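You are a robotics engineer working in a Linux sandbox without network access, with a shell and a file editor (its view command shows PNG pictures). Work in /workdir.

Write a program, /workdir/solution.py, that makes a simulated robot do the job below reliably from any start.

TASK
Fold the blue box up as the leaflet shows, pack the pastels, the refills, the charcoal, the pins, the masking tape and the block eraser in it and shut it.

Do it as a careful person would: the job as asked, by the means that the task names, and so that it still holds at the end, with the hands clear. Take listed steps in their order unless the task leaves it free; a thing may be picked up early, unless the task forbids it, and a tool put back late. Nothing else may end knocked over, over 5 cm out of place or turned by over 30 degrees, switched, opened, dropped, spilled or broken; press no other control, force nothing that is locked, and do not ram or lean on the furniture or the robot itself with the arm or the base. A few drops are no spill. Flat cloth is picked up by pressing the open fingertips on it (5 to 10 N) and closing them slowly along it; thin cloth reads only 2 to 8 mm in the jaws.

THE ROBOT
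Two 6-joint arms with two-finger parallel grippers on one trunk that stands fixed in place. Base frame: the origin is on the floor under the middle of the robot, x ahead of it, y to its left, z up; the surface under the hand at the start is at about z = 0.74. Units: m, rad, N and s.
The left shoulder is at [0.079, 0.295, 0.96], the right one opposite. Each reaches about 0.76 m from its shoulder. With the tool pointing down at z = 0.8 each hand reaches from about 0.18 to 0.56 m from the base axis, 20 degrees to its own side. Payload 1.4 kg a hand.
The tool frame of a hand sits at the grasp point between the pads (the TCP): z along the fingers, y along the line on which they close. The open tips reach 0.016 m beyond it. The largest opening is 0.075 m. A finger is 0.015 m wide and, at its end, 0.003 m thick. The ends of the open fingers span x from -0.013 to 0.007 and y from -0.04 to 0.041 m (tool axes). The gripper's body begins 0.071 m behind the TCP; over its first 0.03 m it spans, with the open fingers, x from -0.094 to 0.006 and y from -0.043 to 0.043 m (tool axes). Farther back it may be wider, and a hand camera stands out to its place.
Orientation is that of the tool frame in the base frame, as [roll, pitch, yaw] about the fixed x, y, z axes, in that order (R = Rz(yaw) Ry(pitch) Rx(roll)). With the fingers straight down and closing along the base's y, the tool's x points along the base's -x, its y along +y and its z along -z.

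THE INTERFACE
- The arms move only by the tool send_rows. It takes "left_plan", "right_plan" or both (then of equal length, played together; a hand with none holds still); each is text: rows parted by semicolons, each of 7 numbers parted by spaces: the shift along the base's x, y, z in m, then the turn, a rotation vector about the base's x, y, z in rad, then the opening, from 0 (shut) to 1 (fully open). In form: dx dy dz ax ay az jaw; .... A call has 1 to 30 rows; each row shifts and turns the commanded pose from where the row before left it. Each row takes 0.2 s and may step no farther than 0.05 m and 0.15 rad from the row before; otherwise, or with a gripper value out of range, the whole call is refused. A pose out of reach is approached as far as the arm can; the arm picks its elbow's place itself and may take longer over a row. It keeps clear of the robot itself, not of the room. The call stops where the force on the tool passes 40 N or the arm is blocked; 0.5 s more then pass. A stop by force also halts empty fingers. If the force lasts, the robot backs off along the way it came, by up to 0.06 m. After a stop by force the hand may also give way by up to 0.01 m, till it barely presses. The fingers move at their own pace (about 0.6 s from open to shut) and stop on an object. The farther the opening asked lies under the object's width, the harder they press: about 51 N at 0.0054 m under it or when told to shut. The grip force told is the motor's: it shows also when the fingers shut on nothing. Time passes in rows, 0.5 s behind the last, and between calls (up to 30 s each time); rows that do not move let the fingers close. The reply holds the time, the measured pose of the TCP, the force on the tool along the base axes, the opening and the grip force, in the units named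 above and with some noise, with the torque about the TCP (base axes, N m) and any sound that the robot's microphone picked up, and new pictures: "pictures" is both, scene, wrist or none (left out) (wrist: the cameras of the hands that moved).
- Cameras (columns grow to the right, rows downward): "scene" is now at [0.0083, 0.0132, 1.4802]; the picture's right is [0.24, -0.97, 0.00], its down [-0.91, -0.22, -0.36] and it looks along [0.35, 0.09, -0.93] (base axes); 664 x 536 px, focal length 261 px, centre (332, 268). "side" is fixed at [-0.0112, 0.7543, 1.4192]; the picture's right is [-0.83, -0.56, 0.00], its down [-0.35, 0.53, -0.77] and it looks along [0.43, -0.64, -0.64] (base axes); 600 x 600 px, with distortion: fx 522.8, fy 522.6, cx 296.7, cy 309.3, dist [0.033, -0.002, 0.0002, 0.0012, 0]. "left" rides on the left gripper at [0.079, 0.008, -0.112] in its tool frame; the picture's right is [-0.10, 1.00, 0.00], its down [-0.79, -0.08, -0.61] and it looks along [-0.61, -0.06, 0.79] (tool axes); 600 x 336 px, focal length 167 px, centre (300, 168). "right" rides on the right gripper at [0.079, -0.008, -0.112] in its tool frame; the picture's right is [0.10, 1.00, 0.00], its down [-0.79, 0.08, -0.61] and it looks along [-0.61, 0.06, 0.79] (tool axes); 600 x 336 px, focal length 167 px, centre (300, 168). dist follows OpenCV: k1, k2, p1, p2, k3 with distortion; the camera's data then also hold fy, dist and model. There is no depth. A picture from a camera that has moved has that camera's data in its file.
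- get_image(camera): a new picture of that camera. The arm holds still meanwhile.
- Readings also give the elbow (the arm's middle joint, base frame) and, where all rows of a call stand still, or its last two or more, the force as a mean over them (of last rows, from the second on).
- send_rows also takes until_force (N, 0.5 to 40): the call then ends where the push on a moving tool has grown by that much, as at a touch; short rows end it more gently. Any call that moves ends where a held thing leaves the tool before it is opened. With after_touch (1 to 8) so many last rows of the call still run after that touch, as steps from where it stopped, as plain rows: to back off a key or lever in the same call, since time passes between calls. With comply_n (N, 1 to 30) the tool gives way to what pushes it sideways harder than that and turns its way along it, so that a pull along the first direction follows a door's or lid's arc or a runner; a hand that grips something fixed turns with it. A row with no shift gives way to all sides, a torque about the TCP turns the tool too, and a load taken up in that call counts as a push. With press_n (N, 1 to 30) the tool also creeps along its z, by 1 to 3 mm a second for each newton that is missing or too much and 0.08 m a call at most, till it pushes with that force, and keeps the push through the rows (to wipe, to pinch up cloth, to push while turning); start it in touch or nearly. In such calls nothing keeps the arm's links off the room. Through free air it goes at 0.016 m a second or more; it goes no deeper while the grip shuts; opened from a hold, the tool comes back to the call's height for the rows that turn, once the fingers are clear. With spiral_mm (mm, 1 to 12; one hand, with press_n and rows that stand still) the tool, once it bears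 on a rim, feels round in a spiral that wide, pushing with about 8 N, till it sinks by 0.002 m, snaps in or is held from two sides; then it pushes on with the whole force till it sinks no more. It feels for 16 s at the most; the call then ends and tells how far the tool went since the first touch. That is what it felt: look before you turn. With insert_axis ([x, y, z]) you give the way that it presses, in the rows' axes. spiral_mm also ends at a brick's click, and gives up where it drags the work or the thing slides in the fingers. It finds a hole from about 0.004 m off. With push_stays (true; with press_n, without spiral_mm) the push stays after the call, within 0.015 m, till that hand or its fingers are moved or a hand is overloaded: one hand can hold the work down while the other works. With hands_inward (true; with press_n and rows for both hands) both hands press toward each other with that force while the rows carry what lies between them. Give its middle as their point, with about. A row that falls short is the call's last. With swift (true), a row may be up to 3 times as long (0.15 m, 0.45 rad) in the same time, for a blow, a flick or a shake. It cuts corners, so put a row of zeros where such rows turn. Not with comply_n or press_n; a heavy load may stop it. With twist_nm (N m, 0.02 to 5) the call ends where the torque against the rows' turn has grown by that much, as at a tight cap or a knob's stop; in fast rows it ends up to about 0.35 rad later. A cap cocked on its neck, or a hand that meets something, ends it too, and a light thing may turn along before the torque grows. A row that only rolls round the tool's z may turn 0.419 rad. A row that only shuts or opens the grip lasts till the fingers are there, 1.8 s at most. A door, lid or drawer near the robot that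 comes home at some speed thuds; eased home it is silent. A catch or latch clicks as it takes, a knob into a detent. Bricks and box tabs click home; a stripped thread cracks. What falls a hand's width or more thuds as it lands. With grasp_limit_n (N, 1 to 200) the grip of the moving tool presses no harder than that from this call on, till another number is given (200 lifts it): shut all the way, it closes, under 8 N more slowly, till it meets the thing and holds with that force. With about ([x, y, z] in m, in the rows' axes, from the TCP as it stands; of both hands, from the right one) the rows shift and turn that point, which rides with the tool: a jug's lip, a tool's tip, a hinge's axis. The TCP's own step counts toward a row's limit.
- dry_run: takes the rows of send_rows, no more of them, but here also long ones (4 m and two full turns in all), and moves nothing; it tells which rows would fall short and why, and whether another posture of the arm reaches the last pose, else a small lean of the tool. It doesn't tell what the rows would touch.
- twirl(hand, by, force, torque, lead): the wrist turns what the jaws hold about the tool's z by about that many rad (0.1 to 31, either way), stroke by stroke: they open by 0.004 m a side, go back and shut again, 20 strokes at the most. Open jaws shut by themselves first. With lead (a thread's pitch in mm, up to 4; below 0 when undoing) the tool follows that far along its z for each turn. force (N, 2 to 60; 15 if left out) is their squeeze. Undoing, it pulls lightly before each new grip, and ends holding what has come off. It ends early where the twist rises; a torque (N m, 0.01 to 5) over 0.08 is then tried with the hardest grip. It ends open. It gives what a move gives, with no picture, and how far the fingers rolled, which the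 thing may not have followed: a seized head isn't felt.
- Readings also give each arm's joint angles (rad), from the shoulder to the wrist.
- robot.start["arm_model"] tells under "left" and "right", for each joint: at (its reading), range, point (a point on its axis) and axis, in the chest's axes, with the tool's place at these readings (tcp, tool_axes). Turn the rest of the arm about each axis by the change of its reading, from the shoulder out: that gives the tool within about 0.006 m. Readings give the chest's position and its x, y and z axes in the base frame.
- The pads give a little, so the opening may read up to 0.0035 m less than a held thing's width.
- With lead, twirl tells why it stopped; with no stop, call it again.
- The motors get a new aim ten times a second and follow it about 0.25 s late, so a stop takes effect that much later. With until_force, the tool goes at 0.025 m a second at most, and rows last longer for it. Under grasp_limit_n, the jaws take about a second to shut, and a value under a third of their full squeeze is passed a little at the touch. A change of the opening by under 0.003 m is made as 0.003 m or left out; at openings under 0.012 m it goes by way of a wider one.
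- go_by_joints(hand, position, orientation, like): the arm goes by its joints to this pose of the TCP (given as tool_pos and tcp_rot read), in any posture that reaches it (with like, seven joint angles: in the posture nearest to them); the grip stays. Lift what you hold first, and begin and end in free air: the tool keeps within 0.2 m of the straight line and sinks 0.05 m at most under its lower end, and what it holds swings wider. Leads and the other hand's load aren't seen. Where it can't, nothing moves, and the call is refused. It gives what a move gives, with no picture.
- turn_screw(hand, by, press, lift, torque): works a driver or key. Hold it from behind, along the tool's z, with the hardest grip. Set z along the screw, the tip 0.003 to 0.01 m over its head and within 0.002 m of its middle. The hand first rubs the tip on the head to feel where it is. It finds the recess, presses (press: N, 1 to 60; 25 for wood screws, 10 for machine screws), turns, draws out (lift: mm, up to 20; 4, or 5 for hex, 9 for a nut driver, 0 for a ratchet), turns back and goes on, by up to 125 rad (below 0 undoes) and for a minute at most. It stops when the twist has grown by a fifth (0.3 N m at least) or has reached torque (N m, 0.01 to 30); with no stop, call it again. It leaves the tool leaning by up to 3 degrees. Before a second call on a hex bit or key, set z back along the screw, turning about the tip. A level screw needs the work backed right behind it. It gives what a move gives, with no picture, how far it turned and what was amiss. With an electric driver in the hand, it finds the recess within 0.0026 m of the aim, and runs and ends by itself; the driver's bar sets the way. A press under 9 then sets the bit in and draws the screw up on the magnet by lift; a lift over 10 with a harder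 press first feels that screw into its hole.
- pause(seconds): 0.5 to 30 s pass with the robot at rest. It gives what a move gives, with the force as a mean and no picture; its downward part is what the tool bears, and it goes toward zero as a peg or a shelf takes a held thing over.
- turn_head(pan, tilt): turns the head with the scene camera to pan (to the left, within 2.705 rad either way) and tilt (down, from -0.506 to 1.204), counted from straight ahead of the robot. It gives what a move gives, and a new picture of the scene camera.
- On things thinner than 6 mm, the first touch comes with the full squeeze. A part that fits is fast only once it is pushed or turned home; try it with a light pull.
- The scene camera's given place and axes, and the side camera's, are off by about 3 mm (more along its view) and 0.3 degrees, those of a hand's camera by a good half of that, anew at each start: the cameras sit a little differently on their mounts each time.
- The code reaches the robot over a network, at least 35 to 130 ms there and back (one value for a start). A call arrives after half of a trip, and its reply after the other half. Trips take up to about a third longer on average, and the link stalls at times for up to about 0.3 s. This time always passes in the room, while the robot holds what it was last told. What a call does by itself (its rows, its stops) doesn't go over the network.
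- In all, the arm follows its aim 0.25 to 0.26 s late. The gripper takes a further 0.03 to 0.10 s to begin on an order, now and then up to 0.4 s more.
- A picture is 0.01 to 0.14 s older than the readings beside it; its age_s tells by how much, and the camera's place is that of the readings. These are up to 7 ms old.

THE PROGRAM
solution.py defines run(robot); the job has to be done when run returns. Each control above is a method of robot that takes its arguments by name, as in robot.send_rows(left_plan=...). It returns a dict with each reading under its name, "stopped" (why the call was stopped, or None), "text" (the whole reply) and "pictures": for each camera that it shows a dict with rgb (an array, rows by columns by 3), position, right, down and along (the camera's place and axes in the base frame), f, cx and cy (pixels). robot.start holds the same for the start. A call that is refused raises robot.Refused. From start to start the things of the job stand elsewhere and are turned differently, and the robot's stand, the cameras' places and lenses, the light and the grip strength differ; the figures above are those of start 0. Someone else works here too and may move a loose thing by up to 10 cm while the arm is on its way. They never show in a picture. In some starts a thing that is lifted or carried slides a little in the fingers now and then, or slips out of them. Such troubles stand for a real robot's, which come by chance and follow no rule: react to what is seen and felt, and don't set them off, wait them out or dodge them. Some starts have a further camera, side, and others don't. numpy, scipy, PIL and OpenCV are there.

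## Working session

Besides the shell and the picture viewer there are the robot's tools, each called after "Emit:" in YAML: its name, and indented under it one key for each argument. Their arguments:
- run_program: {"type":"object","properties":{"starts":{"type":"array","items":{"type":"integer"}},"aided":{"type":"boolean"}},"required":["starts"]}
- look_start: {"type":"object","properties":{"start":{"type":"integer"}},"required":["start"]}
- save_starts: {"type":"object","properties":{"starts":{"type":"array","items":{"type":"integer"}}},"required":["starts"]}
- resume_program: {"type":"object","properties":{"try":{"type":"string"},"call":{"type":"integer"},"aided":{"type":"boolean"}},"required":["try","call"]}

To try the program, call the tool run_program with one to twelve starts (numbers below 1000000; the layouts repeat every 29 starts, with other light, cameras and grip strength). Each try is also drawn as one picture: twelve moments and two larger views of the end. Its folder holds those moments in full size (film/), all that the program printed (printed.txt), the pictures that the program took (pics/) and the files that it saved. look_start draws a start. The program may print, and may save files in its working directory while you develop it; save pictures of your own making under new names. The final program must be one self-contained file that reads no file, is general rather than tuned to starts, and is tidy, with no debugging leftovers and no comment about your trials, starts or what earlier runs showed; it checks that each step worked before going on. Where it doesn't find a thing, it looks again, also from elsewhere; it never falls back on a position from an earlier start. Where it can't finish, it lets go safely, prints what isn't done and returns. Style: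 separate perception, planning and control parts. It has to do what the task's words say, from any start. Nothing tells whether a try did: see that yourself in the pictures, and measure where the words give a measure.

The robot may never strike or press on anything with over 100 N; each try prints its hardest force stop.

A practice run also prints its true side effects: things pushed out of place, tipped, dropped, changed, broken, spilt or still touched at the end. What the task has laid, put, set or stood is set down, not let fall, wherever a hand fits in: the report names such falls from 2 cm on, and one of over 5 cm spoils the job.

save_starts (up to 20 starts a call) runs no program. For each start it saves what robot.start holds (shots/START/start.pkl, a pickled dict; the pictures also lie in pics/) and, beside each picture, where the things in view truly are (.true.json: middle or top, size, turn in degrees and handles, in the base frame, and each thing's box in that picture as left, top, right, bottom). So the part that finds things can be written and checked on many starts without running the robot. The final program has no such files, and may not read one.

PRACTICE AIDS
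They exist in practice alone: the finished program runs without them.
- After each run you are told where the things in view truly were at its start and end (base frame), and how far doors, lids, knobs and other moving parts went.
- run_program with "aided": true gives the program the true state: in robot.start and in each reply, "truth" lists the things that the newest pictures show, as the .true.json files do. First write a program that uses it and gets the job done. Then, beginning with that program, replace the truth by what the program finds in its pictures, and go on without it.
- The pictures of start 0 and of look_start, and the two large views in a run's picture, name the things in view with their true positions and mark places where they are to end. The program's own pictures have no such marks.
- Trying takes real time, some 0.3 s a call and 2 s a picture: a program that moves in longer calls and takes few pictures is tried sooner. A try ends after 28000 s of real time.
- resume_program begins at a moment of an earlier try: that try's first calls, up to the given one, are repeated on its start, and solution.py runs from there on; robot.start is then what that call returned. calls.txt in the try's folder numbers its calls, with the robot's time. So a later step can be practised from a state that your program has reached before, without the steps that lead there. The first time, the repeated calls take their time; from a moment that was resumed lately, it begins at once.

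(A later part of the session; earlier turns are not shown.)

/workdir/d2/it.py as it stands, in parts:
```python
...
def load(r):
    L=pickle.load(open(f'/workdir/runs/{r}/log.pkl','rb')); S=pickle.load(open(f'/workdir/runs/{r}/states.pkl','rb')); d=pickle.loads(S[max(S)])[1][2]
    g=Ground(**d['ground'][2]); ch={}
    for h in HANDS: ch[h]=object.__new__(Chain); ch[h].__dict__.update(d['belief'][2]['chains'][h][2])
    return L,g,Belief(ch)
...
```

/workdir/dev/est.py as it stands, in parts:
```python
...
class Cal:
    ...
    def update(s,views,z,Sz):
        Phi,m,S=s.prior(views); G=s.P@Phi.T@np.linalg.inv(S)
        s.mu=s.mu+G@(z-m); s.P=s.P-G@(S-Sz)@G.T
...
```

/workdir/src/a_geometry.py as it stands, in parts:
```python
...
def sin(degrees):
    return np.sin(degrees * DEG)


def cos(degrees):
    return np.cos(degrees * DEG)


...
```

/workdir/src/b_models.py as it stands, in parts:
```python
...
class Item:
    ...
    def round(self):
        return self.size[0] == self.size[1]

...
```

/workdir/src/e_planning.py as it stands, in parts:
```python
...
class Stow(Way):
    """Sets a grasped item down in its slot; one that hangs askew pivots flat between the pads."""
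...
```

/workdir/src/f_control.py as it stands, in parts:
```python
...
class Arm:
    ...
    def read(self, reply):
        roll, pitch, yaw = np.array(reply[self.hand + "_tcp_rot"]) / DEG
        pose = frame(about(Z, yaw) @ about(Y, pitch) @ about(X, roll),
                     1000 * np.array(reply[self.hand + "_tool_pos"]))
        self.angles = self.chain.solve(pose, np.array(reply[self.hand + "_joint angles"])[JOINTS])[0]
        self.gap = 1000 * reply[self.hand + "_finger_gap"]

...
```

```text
truly, at the start (base frame, m): blue box middle [0.495, -0.001, 0.741], turned 18.0 degrees; pastels middle [0.379, 0.394, 0.753], turned -85.0 degrees; blue box inside top [0.495, 0.001, 0.743], turned 18.0 degrees; refills middle [0.408, -0.298, 0.753], turned -77.0 degrees; charcoal middle [0.464, 0.396, 0.753], turned -95.0 degrees; pins middle [0.492, -0.285, 0.753], turned -87.0 degrees; masking tape middle [0.549, 0.398, 0.754], turned -86.0 degrees; block eraser middle [0.576, -0.273, 0.753], turned -78.0 degrees; blue box left lid wing middle [0.331, 0.149, 0.741], turned to 0.0 degrees (shut 90.0, open 0.0); blue box left side middle [0.381, -0.038, 0.741], turned to 0.0 degrees (shut 90.0, open 0.0); blue box left back ear middle [0.351, 0.055, 0.741], turned to 0.0 degrees (shut 90.0, open 0.0); blue box left front ear middle [0.412, -0.133, 0.741], turned to -0.0 degrees (shut 90.0, open 0.0); blue box lid middle [0.437, 0.18, 0.741], turned to 0.0 degrees (shut 90.0, open 0.0); blue box back wall middle [0.465, 0.092, 0.741], turned to -0.0 degrees (shut 90.0, open 0.0); blue box lid flap middle [0.409, 0.264, 0.741], turned to 0.0 degrees (shut 90.0, open 0.0); blue box front wall middle [0.526, -0.094, 0.741], turned to -0.0 degrees (shut 90.0, open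 0.0)
truly, at the end (base frame, m): blue box middle [0.37, -0.078, 0.741], turned 1.0 degrees; pastels middle [0.325, -0.054, 0.751], turned 0.0 degrees; blue box inside top [0.37, -0.076, 0.743], turned 1.0 degrees; refills middle [0.414, -0.095, 0.751], turned 1.0 degrees; charcoal middle [0.331, -0.106, 0.751], turned 1.0 degrees; pins middle [0.436, -0.055, 0.751], turned 63.0 degrees; masking tape middle [0.386, -0.037, 0.752], turned 4.0 degrees; block eraser middle [0.414, -0.123, 0.751], turned 4.0 degrees; felt pad middle [0.464, 0.396, 0.742], turned -89.0 degrees; blue box left front ear middle [0.304, -0.15, 0.765], turned to 89.6 degrees (shut 90.0, open 0.0); blue box wall top middle [0.372, -0.149, 0.789], turned to 88.8 degrees (shut 90.0, open 0.0); cork pad middle [0.492, -0.286, 0.742], turned -81.0 degrees; blue box front wall middle [0.372, -0.152, 0.765], turned to 89.4 degrees (shut 90.0, open 0.0); blue box inner wall middle [0.372, -0.145, 0.766], turned to 90.4 degrees (shut 90.0, open 0.0); blue box lid flap middle [0.371, -0.141, 0.77], turned to 86.9 degrees (shut 90.0, open 0.0); blue box right front ear middle [0.439, -0.148, 0.765], turned to 89.6 degrees (shut 90.0, open 0.0)
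truly, parts that move: blue box left lid wing turns from 90 (shut) to 0 (open) degrees: 0 at the start, 0 to 153.5 on the way, 89.1 at the end; blue box left side turns from 90 (shut) to 0 (open) degrees: 0 at the start, 0 to 150 on the way, 89.6 at the end; blue box left back ear turns from 90 (shut) to 0 (open) degrees: 0 at the start, -35.3 to 157.2 on the way, 89.4 at the end; blue box left front ear turns from 90 (shut) to 0 (open) degrees: -0 at the start, -34.8 to 146.7 on the way, 89.6 at the end; blue box lid turns from 90 (shut) to 0 (open) degrees: 0 at the start, -0.4 to 94.7 on the way, 92.6 at the end; blue box back wall turns from 90 (shut) to 0 (open) degrees: -0 at the start, -0.7 to 90.6 on the way, 87.4 at the end; blue box lid flap turns from 90 (shut) to 0 (open) degrees: 0 at the start, 0 to 143.9 on the way, 86.9 at the end; blue box front wall turns from 90 (shut) to 0 (open) degrees: -0 at the start, -0.9 to 90.9 on the way, 89.4 at the end
| 0@12 pi:21 sw:88 | 1@83 [Trouble stopped in row 10 (right hand): the force on the tool passed] pi:14 sw:51 sw:85 | 2@176 <l:84 sw:91 | 3@201 <l:85 sw:86 | 4@226 tu:85 | 5@247 tu:84 | 6@268 tu:91 | 7@288 tu:88 | 8@307 pi:4 pi:14 pi:19 cr:47,38,25 tu:53,15/38,89/69 cr:39,51/55,25/21 tu:87,33/79,89/100 pr:90 | 9@504 pi:20 sw:74 | 10@536 pi:19 sw:90 | 11@582 pi:20 sw:89 | 12@619 pas:+4+0 y1 | 13@639 ref:+4+1 y1 | 14@658 cha:+5-1 y2 | 15@687 pin:+2-0 y0 | 16@705 mas:-3-2 y0 | 17@728 blo:+2-0 y0 | 18@748 <l:90 | 19@751 <l:89 | 20@753 | 21@755 li:13 pu:39 | 22@790 cl:96,85/93 pr:96 pr:95 | END@840 t=1837 cpu=188

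start 193: the program ran to its end; ended at 1676 s after 767 calls; force stops 0; side effects: none; picture: runs/124_start193/film.png
truly, at the start (base frame, m): blue box middle [0.486, 0.036, 0.741], turned 4.0 degrees; pastels middle [0.467, 0.422, 0.753], turned -89.0 degrees; blue box inside top [0.486, 0.037, 0.743], turned 4.0 degrees; refills middle [0.438, -0.275, 0.753], turned -70.0 degrees; charcoal middle [0.552, 0.418, 0.753], turned -99.0 degrees; pins middle [0.519, -0.251, 0.753], turned -80.0 degrees; masking tape middle [0.637, 0.414, 0.754], turned -90.0 degrees; block eraser middle [0.601, -0.227, 0.753], turned -71.0 degrees; blue box left back ear middle [0.36, 0.124, 0.741], turned to 0.0 degrees (shut 90.0, open 0.0); blue box left lid wing middle [0.364, 0.221, 0.741], turned to 0.0 degrees (shut 90.0, open 0.0); blue box left side middle [0.366, 0.027, 0.741], turned to 0.0 degrees (shut 90.0, open 0.0); blue box back wall middle [0.48, 0.133, 0.741], turned to -0.0 degrees (shut 90.0, open 0.0); blue box lid middle [0.473, 0.226, 0.741], turned to 0.0 degrees (shut 90.0, open 0.0); blue box lid flap middle [0.467, 0.313, 0.741], turned to 0.0 degrees (shut 90.0, open 0.0); blue box left front ear middle [0.373, -0.072, 0.741], turned to -0.0 degrees (shut 90.0, open 0.0); cork pad middle [0.519, -0.251, 0.742], turned -74.0 degrees
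truly, at the end (base frame, m): blue box middle [0.425, -0.058, 0.741], turned 7.0 degrees; pastels middle [0.376, -0.041, 0.751], turned 7.0 degrees; blue box inside top [0.425, -0.057, 0.743], turned 7.0 degrees; refills middle [0.469, -0.071, 0.751], turned 7.0 degrees; charcoal middle [0.39, -0.089, 0.751], turned 8.0 degrees; pins middle [0.483, -0.027, 0.751], turned -103.0 degrees; masking tape middle [0.435, -0.015, 0.752], turned -83.0 degrees; block eraser middle [0.475, -0.101, 0.751], turned 12.0 degrees; felt pad middle [0.552, 0.418, 0.742], turned -93.0 degrees; blue box left front ear middle [0.367, -0.137, 0.765], turned to 89.6 degrees (shut 90.0, open 0.0); cork pad middle [0.525, -0.258, 0.742], turned -71.0 degrees; blue box wall top middle [0.434, -0.129, 0.788], turned to 92.7 degrees (shut 90.0, open 0.0); blue box front wall middle [0.435, -0.132, 0.765], turned to 89.4 degrees (shut 90.0, open 0.0); blue box inner wall middle [0.434, -0.125, 0.765], turned to 86.4 degrees (shut 90.0, open 0.0); blue box lid flap middle [0.433, -0.121, 0.769], turned to 86.6 degrees (shut 90.0, open 0.0)
truly, parts that move: blue box left back ear turns from 90 (shut) to 0 (open) degrees: 0 at the start, -25.4 to 156.7 on the way, 89.5 at the end; blue box left lid wing turns from 90 (shut) to 0 (open) degrees: 0 at the start, 0 to 153.3 on the way, 89 at the end; blue box left side turns from 90 (shut) to 0 (open) degrees: 0 at the start, 0 to 147 on the way, 89.7 at the end; blue box back wall turns from 90 (shut) to 0 (open) degrees: -0 at the start, -0.6 to 90.6 on the way, 87.4 at the end; blue box lid turns from 90 (shut) to 0 (open) degrees: 0 at the start, -0.4 to 95.1 on the way, 93 at the end; blue box lid flap turns from 90 (shut) to 0 (open) degrees: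 0 at the start, 0 to 145.5 on the way, 86.6 at the end; blue box left front ear turns from 90 (shut) to 0 (open) degrees: -0 at the start, -25 to 145.4 on the way, 89.6 at the end; blue box front wall turns from 90 (shut) to 0 (open) degrees: -0 at the start, -0.8 to 90.5 on the way, 89.4 at the end
| 0@12 pi:4 pi:25 sw:86 | 1@94 pi:17 sw:82 sw:87 | 2@148 <l:88 | 3@150 <l:79/88 sw:87 | 4@177 tu:84 | 5@204 tu:84 | 6@231 tu:89 | 7@249 tu:90 | 8@269 pi:1/5 pi:12 pi:20 cr:30,51/41,27/37 tu:52,89/42,8/66 cr:35,21/53,36/21 tu:89,92/80,-5/99 pr:89 | 9@439 pi:13 pi:26 sw:75 | 10@484 pi:19 sw:89 | 11@527 pi:20 sw:87 | 12@561 pas:+3-1 y1 | 13@582 ref:+1+1 y1 | 14@601 cha:+5+3 y1 | 15@621 pin:+1+1 y0 | 16@640 mas:+0+0 y0 | 17@658 blo:+2-1 y2 | 18@676 <l:90 | 19@679 <l:87 | 20@681 | 21@683 li:14 pu:38 | 22@719 cl:97,84/94 pr:96 pr:89/93 | END@766 t=1676 cpu=169
```

```bash
cd /workdir; for s in 184 186 189 185; do echo "== $s"; sed -n '/STEP 21/,$p' runs/124_start$s/trace.txt | head -12 | cut -c1-190; done; echo; sed -n '/STEP 7 /,/STEP 8/p' runs/124_start185/trace.txt | cut -c1-190; sed -n '/^def lid_point/,/^class LidClose/p' src/e_planning.py
```

```text
== 184
#663 STEP 21 raise the back wall
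#663 LidLift  room 20 hand=left cost=0 tilt=25   
#666   see hold_front_wall:2691 r 186/193 box 353,-87,-4 (err -1.5,-0.8,0.2) !inn=97/92 !nfe=82/90 
#672   see lift_lid:2701 l 240/260 box 351,-90,-4 (err -4.5,0.4,0.1) !nfe=83/90 
#684   see measure:2404 l 268/298 box 351,-89,-4 (err -5.2,-0.1,0.2) bac=13/3 !lid=0/13 s0.85
#684 => @663 lift_lid () box 351,-89,-4 (err -5.2,-0.1,0.2) bac=13/3 !lid=0/13
#684 LidPush  room 20 hand=left cost=0 tilt=25   
#687   see hold_front_wall:2691 r 208/250 box 353,-88,-4 (err -3.1,1.0,0.4) !nfe=82/90 
#693   see push_lid_up:2713 l 56/63 box 352,-87,-4 (err -3.7,2.0,0.5) !lid=0/13 !nfe=82/90 
#703   see measure:2404 l 309/351 box 355,-93,-3 (err -2.3,-1.4,0.6) bac=19/2 !lid=0/23 !fla=60/70 !fw=95/90 s0.74
#703 => @684 push_lid_up () box 355,-93,-3 (err -2.3,-1.4,0.6) bac=19/2 !lid=0/23 !fla=60/70 !fw=95/90
#703 LidPush  room 20 hand=left cost=0 tilt=25   
== 186
#731 STEP 21 raise the back wall
#731 LidLift  room 20 hand=left cost=0 tilt=25   
#733   see hold_front_wall:2691 r 220/237 box 372,-20,-12 (err -4.9,-3.6,0.4) !inn=95/90 !nfe=83/90 !ffe=84/90 
#738   see lift_lid:2701 l 235/271 box 374,-19,-11 (err -3.5,-1.6,-0.5) !top=95/90 !nfe=83/90 !ffe=84/90 
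#750   see measure:2404 l 338/385 box 369,-22,-11 (err -6.8,-2.3,0.2) bac=13/-0 !lid=0/18 !fla=66/60 s0.88
#750 => @731 lift_lid () box 369,-22,-11 (err -6.8,-2.3,0.2) bac=13/-0 !lid=0/18 !fla=66/60
#750 LidPush  room 20 hand=left cost=0 tilt=25   
#753   see hold_front_wall:2691 r 187/206 box 371,-22,-11 (err -4.5,-2.3,0.3) !top=96/88 !nfe=81/90 !ffe=84/90 
#758   see push_lid_up:2713 l 102/124 box 371,-19,-10 (err -3.6,1.0,0.7) !top=95/87 !fla=67/60 !nfe=81/90 !ffe=84/90 
#766   see measure:2404 l 161/230 box 373,-24,-11 (err -3.2,-3.1,-0.1) bac=20/-0 !lid=0/26 !fla=67/75 !fw=94/87 s0.34
#769   see measure:2404 l+r 275/356 box 373,-22,-11 (err -3.2,-1.3,-0.1) bac=17/-0 !lid=1/26 !fla=67/75 !fw=93/87 s0.67
#769 => @750 push_lid_up () box 373,-22,-11 (err -3.2,-1.3,-0.1) bac=17/-0 !lid=1/26 !fla=67/75 !fw=93/87
== 189
#612 STEP 21 raise the back wall
#612 LidLift  room 20 hand=left cost=0 tilt=25   
#615   see hold_front_wall:2691 r 188/194 box 366,-77,-1 (err -4.0,1.3,0.7) !nfe=83/90 
#621   see lift_lid:2701 l 201/240 box 366,-78,-2 (err -5.0,3.3,-0.1) !top=96/88 !nfe=83/90 
#631   see measure:2404 l 354/373 box 365,-78,-1 (err -4.2,4.7,0.1) bac=13/6 !lid=1/10 !fla=65/60 s0.95
#631 => @612 lift_lid () box 365,-78,-1 (err -4.2,4.7,0.1) bac=13/6 !lid=1/10 !fla=65/60
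#631 LidPush  room 20 hand=left cost=0 tilt=25   
#634   see hold_front_wall:2691 r 205/213 box 366,-80,-1 (err -3.5,2.7,0.1) !top=93/85 !nfe=82/90 !ffe=84/90 
#640   see push_lid_up:2713 l 78/106 box 364,-75,-1 (err -4.9,7.8,0.3) !top=94/85 !fla=65/60 !nfe=82/90 !ffe=84/90 
#650   see measure:2404 l 362/413 box 365,-83,-1 (err -4.3,-0.2,0.1) bac=27/5 !lid=1/29 !fla=80/73 !nw=96/89 !fw=93/87 s0.83
#650 => @631 push_lid_up () box 365,-83,-1 (err -4.3,-0.2,0.1) bac=27/5 !lid=1/29 !fla=80/73 !nw=96/89 !fw=93/87
#650 LidPush  room 20 hand=left cost=0 tilt=25   
== 185
#802 STEP 21 raise the back wall
#802 LidLift  room 20 hand=left cost=0 tilt=25   
#805   see hold_front_wall:2691 r 236/250 box 366,-79,-1 (err -0.2,-1.4,-0.0) 
#811   see lift_lid:2701 l 230/292 box 365,-79,-1 (err -0.6,-0.1,-0.1) !ffe=85/90 
#817 SHORT lift_lid:2706 [('left hand out of reach, approached as far as the arm can', "row 1 (row 1: the arm can't take that pose from this posture; short by 0.0 m and 0.052 rad)")] 5 rows;
#817 TROUBLE Trouble row 1 (row 1: the arm can't take that pose from this posture; short by 0.0 m and
#823   see measure:2404 l 294/306 box 361,-89,-1 (err -2.6,0.7,-0.7) bac=13/13 !fbe=67/-6 s0.99
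#823 => @802 lift_lid () box 361,-89,-1 (err -2.6,0.7,-0.7) bac=13/13 !fbe=67/-6
#823 LidPush  room 18 hand=left cost=0 tilt=25   
#826   see hold_front_wall:2691 r 199/209 box 364,-91,-1 (err -0.1,-0.8,-0.5) !ffe=84/90 
#832   see push_lid_up:2713 l 118/127 box 362,-87,-1 (err -2.2,3.3,0.5) !ffe=84/90 
#841   see measure:2404 l 308/339 box 363,-92,-1 (err -0.6,-0.7,-0.2) bac=41/28 !lid=0/18 !fbe=61/-11 s0.82

#169 STEP 7 turn in the far back ear
#169 EarTurn far back ear room 19 hand=right cost=2 first=16 peak=157  hold -50,220 
#171   see prepare:2546 l 193/227 box 346,-106,-1 (err 0.7,0.8,-0.4) 
#174 FORCE prepare:2546 {'left': [-7.9, 7.9, 31.2], 'right': [1.7, -1.5, -0.1]}
#174   touch prepare:2546 l -3.6 -> -0.9 mount [-0.7  0.6  1. ] F 31
#175 STOP prepare:2546 stopped in row 2 (left hand): the force on the tool passed its limit at 45 N (the readings are from 
#175 TROUBLE Trouble stopped in row 2 (left hand): the force on the tool passed its limit at 45 N (th
#179   see measure:2404 l 149/173 box 346,-109,-2 (err -0.3,-0.7,0.1) fbe=-3/-3 s0.89
#179 => @169 turn_ear ('far back ear', 157) box 346,-109,-2 (err -0.3,-0.7,0.1) fbe=-3/-3
#179 EarTurn far back ear room 19 hand=right cost=3 first=24 peak=157  hold -50,220 
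#181   see prepare:2546 l 217/245 box 344,-107,-2 (err -1.9,0.7,0.2) 
#183 STOP prepare:2546 stopped in row 4 (left hand): the force on the tool passed its limit at 41 N (the readings are from 
#183 TROUBLE Trouble stopped in row 4 (left hand): the force on the tool passed its limit at 41 N (th
#187   see measure:2404 l 136/168 box 347,-107,-1 (err 1.5,1.1,0.7) fbe=90/-3 s0.64
#187 => @179 turn_ear ('far back ear', 157) box 347,-107,-1 (err 1.5,1.1,0.7) fbe=90/-3
#187 STEP 8 lock the front wall
def lid_point(back, lid, along, flap=0, down=0, out=0):
    """(v, z) so far along the lid, then down the flap, then off the outer face."""
    return (np.array([PANELS["back"].hinge[1], CARD / 2]) + 47.1 * direction(back)
            + along * direction(back + lid) + down * direction(back + lid + flap)
            + out * direction(back + lid + flap - 90))


@dataclass
class LidWay(Way):
    """The left hand works on the lid, from behind; the right hand holds the front wall."""
    back: float
    lid: float
    flap: float
    tilt: float
    MIDDLE, LID = -5, PANELS["lid"].depth

    def holding(self, height=27, gap=0, force=(0, 0), moment=0):
        """The moment presses the back of the floor on the table."""
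        return hand_at([self.MIDDLE, -70.8, height], gap=gap, force=np.r_[0, force], moment=-moment * X)

    def partner_keys(self):
        return [self.holding(HOVER + 12, 35)] + [self.holding()] * (len(self.keys()) - 1)


@dataclass
class LidLift(LidWay):
    """Takes the flap and lifts the lid with the back wall, pulling the two into line."""

    def pose(self, back, down=21, gap=0, lift=0):
        rise = back - self.back
        flap = self.flap - min(0.5 * rise, 15)
        point = lid_point(back, self.lid, self.LID + min(0.3 * rise, 8) * (lift > 0), flap, down)
        return hand_at(np.r_[self.MIDDLE, point], 0, self.tilt, back + self.lid + flap - 90, gap,
                       np.r_[0, lift * direction(back + 90)])

    def keys(self):
        return [self.pose(self.back, 75, 30), self.pose(self.back), self.pose(25), self.pose(50),
                self.pose(24, 65, 30)]


@dataclass
class LidPush(LidWay):
    """Pushes the lifted lid up from below till the back wall stands."""

    def pose(self, back, off=0, push=0):
        slope = max(back, 48)
        point = lid_point(back, self.lid, self.LID, out=CARD / 2) - 22 * direction(slope) + (off, 0)
        return hand_at(np.r_[self.MIDDLE, point], 0, self.tilt, -58, 0,
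                       np.r_[0, push * direction(back + 90)], [0, -3, TIP[2]])

    def keys(self):
        return [self.pose(self.back, 40).shifted(0, 15, 35), self.pose(self.back, 40),
                self.pose(60), self.pose(94), self.pose(48, 34).shifted(0, 15, 15)]


@dataclass
class LidClose(LidWay):
```

```bash
cd /workdir; cat > tmp/t1.py <<'P'
import pickle,glob,re,numpy as np
for r in sorted(glob.glob('/workdir/runs/124_*')+glob.glob('/workdir/runs/117_*')):
    tr=open(r+'/trace.txt').read(); m=re.search(r'#(\d+) => @(\d+) lift_lid',tr)
    if not m: continue
    log=pickle.load(open(r+'/log.pkl','rb')); a,b=int(m[2]),int(m[1]); pre={}; post={}
    for e in log:
        if e['n']<=a+10: pre.update(e['truth'])
        if e['n']<=b: post.update(e['truth'])
    g=lambda T,n:'%.1f'%T['blue box '+n]['now']
    B=pre['blue box']; c=np.array(B['centre'][:2]); y=np.radians(B['yaw']); R=np.array([[np.cos(y),np.sin(y)],[-np.sin(y),np.cos(y)]])
    tp=1e3*R@(np.array(pre['masking tape']['centre'][:2])-c)
    print(r[-12:],'sides',g(pre,'left side'),g(pre,'right side'),'ears',g(pre,'left back ear'),g(pre,'right back ear'),'flap',g(pre,'lid flap'),'lid',g(pre,'lid'),'wings',g(pre,'left lid wing'),g(pre,'right lid wing'),'tape',tp.round(),'-> back',g(post,'back wall'),'lid',g(post,'lid'),'ears',g(post,'left back ear'),g(post,'right back ear'),'box',(c*1e3).round(),B['yaw'])
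P
python3 tmp/t1.py
```

```text
117_start124 sides 89.3 89.2 ears 90.3 89.6 flap 74.5 lid -0.0 wings 87.0 87.9 tape [17. 36.] -> back 13.2 lid -0.3 ears 90.3 89.5 box [363. -56.] -7.0
117_start150 sides 89.1 89.1 ears 89.5 89.6 flap 73.6 lid -0.0 wings 88.9 88.0 tape [15. 34.] -> back 13.1 lid -0.3 ears 89.5 89.5 box [388. -77.] 6.0
117_start151 sides 89.3 89.2 ears 89.2 88.6 flap 74.7 lid -0.0 wings 90.6 84.2 tape [16. 35.] -> back 13.1 lid -0.4 ears 89.2 88.6 box [375. -82.] 8.0
117_start152 sides 89.1 89.1 ears 90.1 89.4 flap 75.4 lid -0.0 wings 89.5 86.0 tape [14. 36.] -> back 12.7 lid -0.5 ears 90.0 89.4 box [359. -74.] -3.0
117_start172 sides 89.0 89.0 ears 89.6 87.8 flap 73.8 lid -0.0 wings 85.6 88.0 tape [14. 37.] -> back 12.9 lid -0.3 ears 89.6 87.8 box [356. -65.] 0.0
117_start174 sides 89.3 89.2 ears 89.9 88.5 flap 75.1 lid -0.0 wings 86.9 84.5 tape [14. 32.] -> back 12.9 lid -0.3 ears 89.9 88.5 box [372. -62.] 0.0
117_start175 sides 89.1 89.1 ears 89.9 87.5 flap 72.6 lid -0.0 wings 90.4 87.2 tape [17. 37.] -> back 12.1 lid -0.4 ears 89.9 87.5 box [ 364. -105.] -4.0
117_start177 sides 89.2 89.2 ears 90.1 88.6 flap 76.1 lid -0.0 wings 88.1 89.1 tape [15. 35.] -> back 13.0 lid -0.4 ears 90.1 88.6 box [369. -85.] -2.0
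124_start184 sides 89.1 89.0 ears 89.1 77.1 flap 71.6 lid -0.0 wings 86.2 90.0 tape [19. 40.] -> back 3.1 lid 13.3 ears 89.1 78.6 box [355. -90.] -4.0
124_start185 sides 89.1 89.1 ears 87.3 -2.7 flap 72.6 lid 0.0 wings 90.1 88.4 tape [17. 42.] -> back 12.8 lid -0.2 ears 87.3 -6.1 box [366. -79.] -1.0
124_start186 sides 89.2 89.2 ears 90.1 69.2 flap 74.6 lid -0.0 wings 93.4 86.9 tape [23. 41.] -> back -0.0 lid 17.5 ears 90.1 70.0 box [377. -17.] -11.0
124_start187 sides 89.1 89.0 ears 90.3 81.5 flap 75.5 lid -0.0 wings 86.7 89.5 tape [16. 38.] -> back 11.2 lid 4.3 ears 90.2 84.3 box [368. -78.] -1.0
124_start188 sides 89.1 89.1 ears 89.8 87.5 flap 74.1 lid 0.0 wings 84.8 88.4 tape [15. 41.] -> back 12.8 lid -0.3 ears 89.8 87.5 box [370. -43.] -10.0
124_start189 sides 89.1 89.1 ears 89.6 79.8 flap 73.8 lid -0.0 wings 88.9 86.9 tape [16. 42.] -> back 5.9 lid 10.5 ears 89.6 81.5 box [371. -81.] -2.0
124_start191 sides 89.1 89.1 ears 89.2 88.3 flap 75.0 lid -0.0 wings 86.7 87.5 tape [21. 41.] -> back 13.5 lid -0.3 ears 89.1 88.3 box [378. -89.] 0.0
124_start192 sides 89.2 89.1 ears 90.5 87.4 flap 74.0 lid -0.0 wings 89.2 87.7 tape [16. 41.] -> back 13.3 lid -0.3 ears 90.5 87.4 box [370. -64.] 0.0
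124_start193 sides 89.2 89.2 ears 90.2 89.5 flap 74.9 lid -0.0 wings 89.1 86.1 tape [15. 42.] -> back 14.0 lid -0.3 ears 90.1 89.5 box [424. -49.] 6.0
```

```bash
cd /workdir; cat > tmp/t1.py <<'P'
import pickle,glob,re,numpy as np,sys
for r in sorted(glob.glob('/workdir/runs/124_*')+glob.glob('/workdir/runs/117_*')):
    tr=open(r+'/trace.txt').read(); steps=[(int(a),int(b)) for a,b in re.findall(r'#(\d+) STEP (\d+)',tr)]
    log=pickle.load(open(r+'/log.pkl','rb')); last={}; out=[]
    for e in log:
        s=max([k for n,k in steps if n<e['n']],default=-1)
        if s<8 or s>20: continue
        for nm,ab in (('left back ear','nbe'),('right back ear','fbe'),('left lid wing','nw'),('right lid wing','fw')):
            if 'w' in ab and s<12: continue
            x=e['truth'].get('blue box '+nm,{}).get('now')
            if x is None: continue
            if nm in last and abs(x-last[nm])>1.2: out.append('%d:%s %.0f>%.0f'%(s,ab,last[nm],x))
            last[nm]=x
    st=re.findall(r'STEP 1[56].*\n.*?Stow.*?hand=(.*)',tr)
    print(r[-12:],out,[x.replace('  ','')[:46] for x in st])
P
python3 tmp/t1.py; sed -n '/^class EarTurn/,/^def is_raised/p' src/e_planning.py
```

```text
117_start124 [] ['right cost=11 turn=0 tilt=0 grasp 0 t0 r0 s22', 'left cost=2 turn=0 tilt=20 grasp 0 t20 r0 s22']
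117_start150 [] ['right cost=9 turn=0 tilt=0 grasp 0 t0 r0 s22', 'left cost=1 turn=0 tilt=10 grasp 0 t0 r0 s22']
117_start151 [] ['right cost=11 turn=0 tilt=0 grasp 0 t0 r0 s22', 'left cost=1 turn=0 tilt=10 grasp 0 t0 r0 s22']
117_start152 [] ['right cost=10 turn=0 tilt=0 grasp 0 t0 r0 s22', 'left cost=0 turn=330 tilt=0 grasp 0 t0 r0 s22']
117_start172 [] ['right cost=11 turn=0 tilt=0 grasp 0 t0 r0 s22', 'left cost=5 turn=0 tilt=30 grasp 0 t35 r0 s22']
117_start174 [] ['right cost=9 turn=0 tilt=0 grasp 0 t0 r0 s22', 'left cost=1 turn=0 tilt=10 grasp 0 t10 r0 s22']
117_start175 [] ['right cost=7 turn=0 tilt=0 grasp 0 t0 r0 s22', 'left cost=1 turn=0 tilt=10 grasp 0 t0 r0 s22']
117_start177 [] ['right cost=9 turn=0 tilt=0 grasp 0 t0 r0 s22', 'left cost=2 turn=0 tilt=20 grasp 0 t20 r0 s22']
124_start184 ['11:fbe 88>77'] ['right cost=14 turn=330 tilt=30 grasp 0 t28 r0 ', 'left cost=1 turn=0 tilt=10 grasp 0 t0 r0 s22']
124_start185 ['8:nbe 90>88'] ['right cost=10 turn=330 tilt=30 grasp 0 t28 r0 ', 'left cost=0 turn=0 tilt=0 grasp 0 t0 r0 s22']
124_start186 ['11:fbe 89>69'] ['right cost=10 turn=150 tilt=0 grasp 0 t0 r0 s2', 'left cost=2 turn=0 tilt=0 grasp 120 t-10 r0 s2']
124_start187 ['16:fbe 88>82'] ['right cost=9 turn=0 tilt=0 grasp 0 t0 r0 s22', 'left cost=1 turn=0 tilt=0 grasp 0 t0 r0 s22']
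124_start188 [] ['right cost=11 turn=150 tilt=0 grasp 0 t0 r0 s2', 'left cost=0 turn=210 tilt=0 grasp 0 t0 r0 s22']
124_start189 ['16:fbe 89>80'] ['right cost=11 turn=330 tilt=20 grasp 0 t20 r0 ', 'left cost=1 turn=0 tilt=0 grasp 0 t0 r0 s22']
124_start190 [] []
124_start191 [] ['right cost=14 turn=0 tilt=0 grasp 0 t0 r0 s22', 'left cost=2 turn=0 tilt=10 grasp 240 t0 r0 s22']
124_start192 [] ['right cost=13 turn=150 tilt=0 grasp 0 t0 r0 s2', 'left cost=0 turn=210 tilt=0 grasp 120 t0 r0 s2']
124_start193 [] ['right cost=16 turn=330 tilt=20 grasp 0 t10 r0 ', 'left cost=4 turn=0 tilt=30 grasp 0 t28 r0 s22']
class EarTurn(Way):
    """Takes an ear of an upright side wall from above and turns it in; first is the hand's turn."""
    name: str
    angle: float
    wall: float
    first: float
    peak: float
    GAP, HEIGHT = 50, 28

    def pose(self, turn, gap, height=HEIGHT, place=None):
        hinge = PANELS[self.name].hinge
        side, end = np.sign(hinge)
        way = direction(end * (90 + side * (turn if place is None else place)))
        point = np.array([side * PANELS["far"].hinge[0], hinge[1]]) + (42 if side > 0 else 37) * way
        return hand_at(np.r_[point, height], end * (90 + side * turn) + 180 * (side > 0), gap=gap)

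    def around(self, height=HEIGHT):
        lean = 30 * cos(self.wall) * np.sign(PANELS[self.name].hinge[0])
        return self.pose(self.first, self.GAP, height, self.angle).shifted(u=lean)

    def turning(self, start, end):
        return [self.pose(turn, 0) for turn in np.linspace(start, end, int(abs(end - start) / 6) + 2)[1:]]

    def keys(self):
        return [self.around(HOVER), self.around(), self.pose(90, 22, HOVER)] + [
            self.pose(turn, 0) for turn in np.linspace(self.first, self.peak, 9)]


STRIP_FOOT = np.array([PANELS["front"].hinge[1], CARD / 2])


def is_raised(strip):
```

```bash
cd /workdir; ls; wc -l src/*; cat src/k_job.py
```

```text
__pycache__
d2
dev
pics
runs
shots
solution.py
src
src_bak_080
src_bak_093
src_bak_117
start0
tmp
   111 src/a_geometry.py
   279 src/b_models.py
   581 src/c_perception.py
    99 src/d_items.py
   936 src/e_planning.py
   188 src/f_control.py
   281 src/g_workcell.py
   325 src/h_skills.py
   173 src/k_job.py
  2973 total
# ======================================================================================
# The job
# ======================================================================================

def attempt(cell, ranges, skill, *arguments):
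    """Try a skill; then, with the hands off, see how the creases that it moves have come to rest."""
    ran_through = True
    try:
        skill(cell, *arguments)
        cell.unhold()
        cell.setbacks = 0
    except Trouble as trouble:
        ran_through = False
        cell.let_go()
        if isinstance(trouble, Lost):
            cell.find_box(ranges)
    try:
        cell.measure(ranges)
    except Trouble:
        cell.let_go()
    return ran_through


def lift_panel(cell, name, enough=14):
    for _ in range(12):
        if cell.box.angles[name] >= enough:
            return True
        attempt(cell, {name: (0, 48, 8)}, pinch_up, name)
    return cell.box.angles[name] >= 0.75 * enough


def raise_panel(cell, name, peak, seconds, enough):
    """Bend a panel so far that it springs back no farther than to the angle that is enough."""
    for allowance in (0, 0, 1, 2, 3, 4, 5):
        if cell.box.angles[name] >= enough - allowance:
            return True
        if not lift_panel(cell, name):
            return False
        attempt(cell, {name: (0, 0.62 * peak, 9)}, sweep_over, name, peak, seconds)
        if cell.box.angles[name] > enough - 8:
            peak = min(peak + 5, 166)
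    return cell.box.angles[name] >= enough - 6


def check_panel(cell, name, *fold):
    attempt(cell, {name: (50, 100, 10)}, lambda cell: None)
    return raise_panel(cell, name, *fold)


def fold_ear(cell, name, peak, wanted, enough):
    for _ in range(5):
        attempt(cell, {name: (-10, 110, 10)}, turn_ear, name, peak)
        angle = cell.box.angles[name]
        if angle >= enough:
            return True
        if angle > wanted - 25:
            peak = min(peak + (wanted - angle) / 0.6, 170)
    return angle >= enough - 4


def lock_front_wall(cell):
    """Its two tabs click as they go home."""
    ranges = dict(zip(STRIP, [(0, 90, 15), (9, 99, 30), (8, 98, 18)]))
    for _ in range(6):
        if not is_upright(cell.box.angles):
            if not is_raised(strip_angles(cell)):
                lift_panel(cell, "inner", 15)
            if not attempt(cell, ranges, crack_strip):
                continue
        attempt(cell, ranges, tuck_strip)
        if cell.rig.clicks >= 2 or is_upright(cell.box.angles):
            cell.belief.expect_angles(dict(zip(STRIP, (89.5, 87, 92))), 1)
            attempt(cell, {"front": (30, 90, 15)}, press_home, *WALL_TOP)
            if cell.rig.clicks >= 2 and is_upright(cell.box.angles):
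                return True
    return is_upright(cell.box.angles)


def pack(cell, item):
    """Put an item in its slot.  One that lies in the box, but askew, is taken up again a few times."""
    sightings = []
    for _ in range(12):
        try:
            if item not in cell.packed and not cell.find_items(item):
                continue
            spot = cell.spots[item]
            if is_inside(spot) and (is_stowed(item, spot, cell.packed) or sum(map(is_inside, sightings)) >= 3):
                return True
            sure = any(max(offset(item, spot, earlier)) < 8 for earlier in sightings)
            sightings.append(spot)
            stow(cell, item, sure)
        except Trouble as trouble:
            cell.let_go()
            cell.note(item, None)
            if isinstance(trouble, Lost):
                cell.find_box()
    return False


def check_contents(cell):
    """Look the packed box over, and set right what is missing or in the way of the lid."""
    for _ in range(3):
        for item in cell.look_inside():
            cell.note(item, None)
        amiss = [item for item in ITEMS if item not in cell.packed or not is_clear(item, cell.packed[item])]
        if not amiss:
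            break
        if not all(pack(cell, item) for item in amiss):
            return False
    return True


def raise_back_wall(cell):
    for _ in range(8):
        attempt(cell, {"back": (0, 60, 6)}, lift_lid if cell.box.angles["back"] < 10 else push_lid_up)
        if cell.box.angles["back"] >= 33:
            return True
    return False


def shut_box(cell):
    """The lid stays down only with its flap tucked in."""
    for _ in range(5):
        attempt(cell, {"back": (30, 90, 15), "lid": (0, 96, 12)}, close_lid)
        if cell.box.angles["back"] + cell.box.angles["lid"] > 160:
            cell.belief.expect_angles({"back": 87.5, "lid": 90}, 1)
            home = [attempt(cell, {"lid": (54, 96, 6)}, press_home, *press) for press in (LID_EDGE, WALL_TOP)]
            if cell.box.angles["lid"] > 78:
                return home[0]
    return False


SIDE_FOLD = 155, 8, 85      # degrees to bend, seconds to hold, and degrees to keep
WING_FOLD = 152, 5, 85      # a wing that leans outward would land on the side wall
FLAP_FOLD = 136, 0, 56
WALL_TOP = -67, 24          # where along v to press, and how hard
LID_EDGE = -52, 10
STEPS = [
    *((f"raise the {side} side wall", raise_panel, side, *SIDE_FOLD) for side in SIDES),
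    *((f"check the {side} side wall", check_panel, side, *SIDE_FOLD) for side in SIDES),
    *((f"turn in the {side} front ear", fold_ear, f"{side} front ear", 146, 84, 74) for side in SIDES),
    *((f"turn in the {side} back ear", fold_ear, f"{side} back ear", 157, 91, 87) for side in SIDES),
    ("lock the front wall", lock_front_wall),
    ("fold the lid flap", raise_panel, "flap", *FLAP_FOLD),
    *((f"fold the {side} lid wing", raise_panel, f"{side} wing", *WING_FOLD) for side in SIDES),
    *((f"pack the {item.name}", pack, item) for item in ITEMS),
    *((f"check the {side} lid wing", check_panel, f"{side} wing", *WING_FOLD) for side in SIDES),
    ("check the contents", check_contents),
    ("raise the back wall", raise_back_wall),
    ("shut the lid", shut_box)]


def carry_out(cell, step, *arguments):
    cell.setbacks = 0
    for _ in range(3):
        try:
            return step(cell, *arguments)
        except Trouble:
            cell.let_go()
    return False


def run(robot):
    cell, left = Workcell(robot), list(STEPS)
    try:
        cell.get_ready()
        while left and carry_out(cell, *left[0][1:]):
            del left[0]
        cell.park(*HANDS)
    except (Trouble, Unfinished) as reason:
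        print("Stopped:", reason)
        cell.let_go()
    print("Not done: " + "; ".join(step[0] for step in left) if left else "The box is packed and shut.")
```

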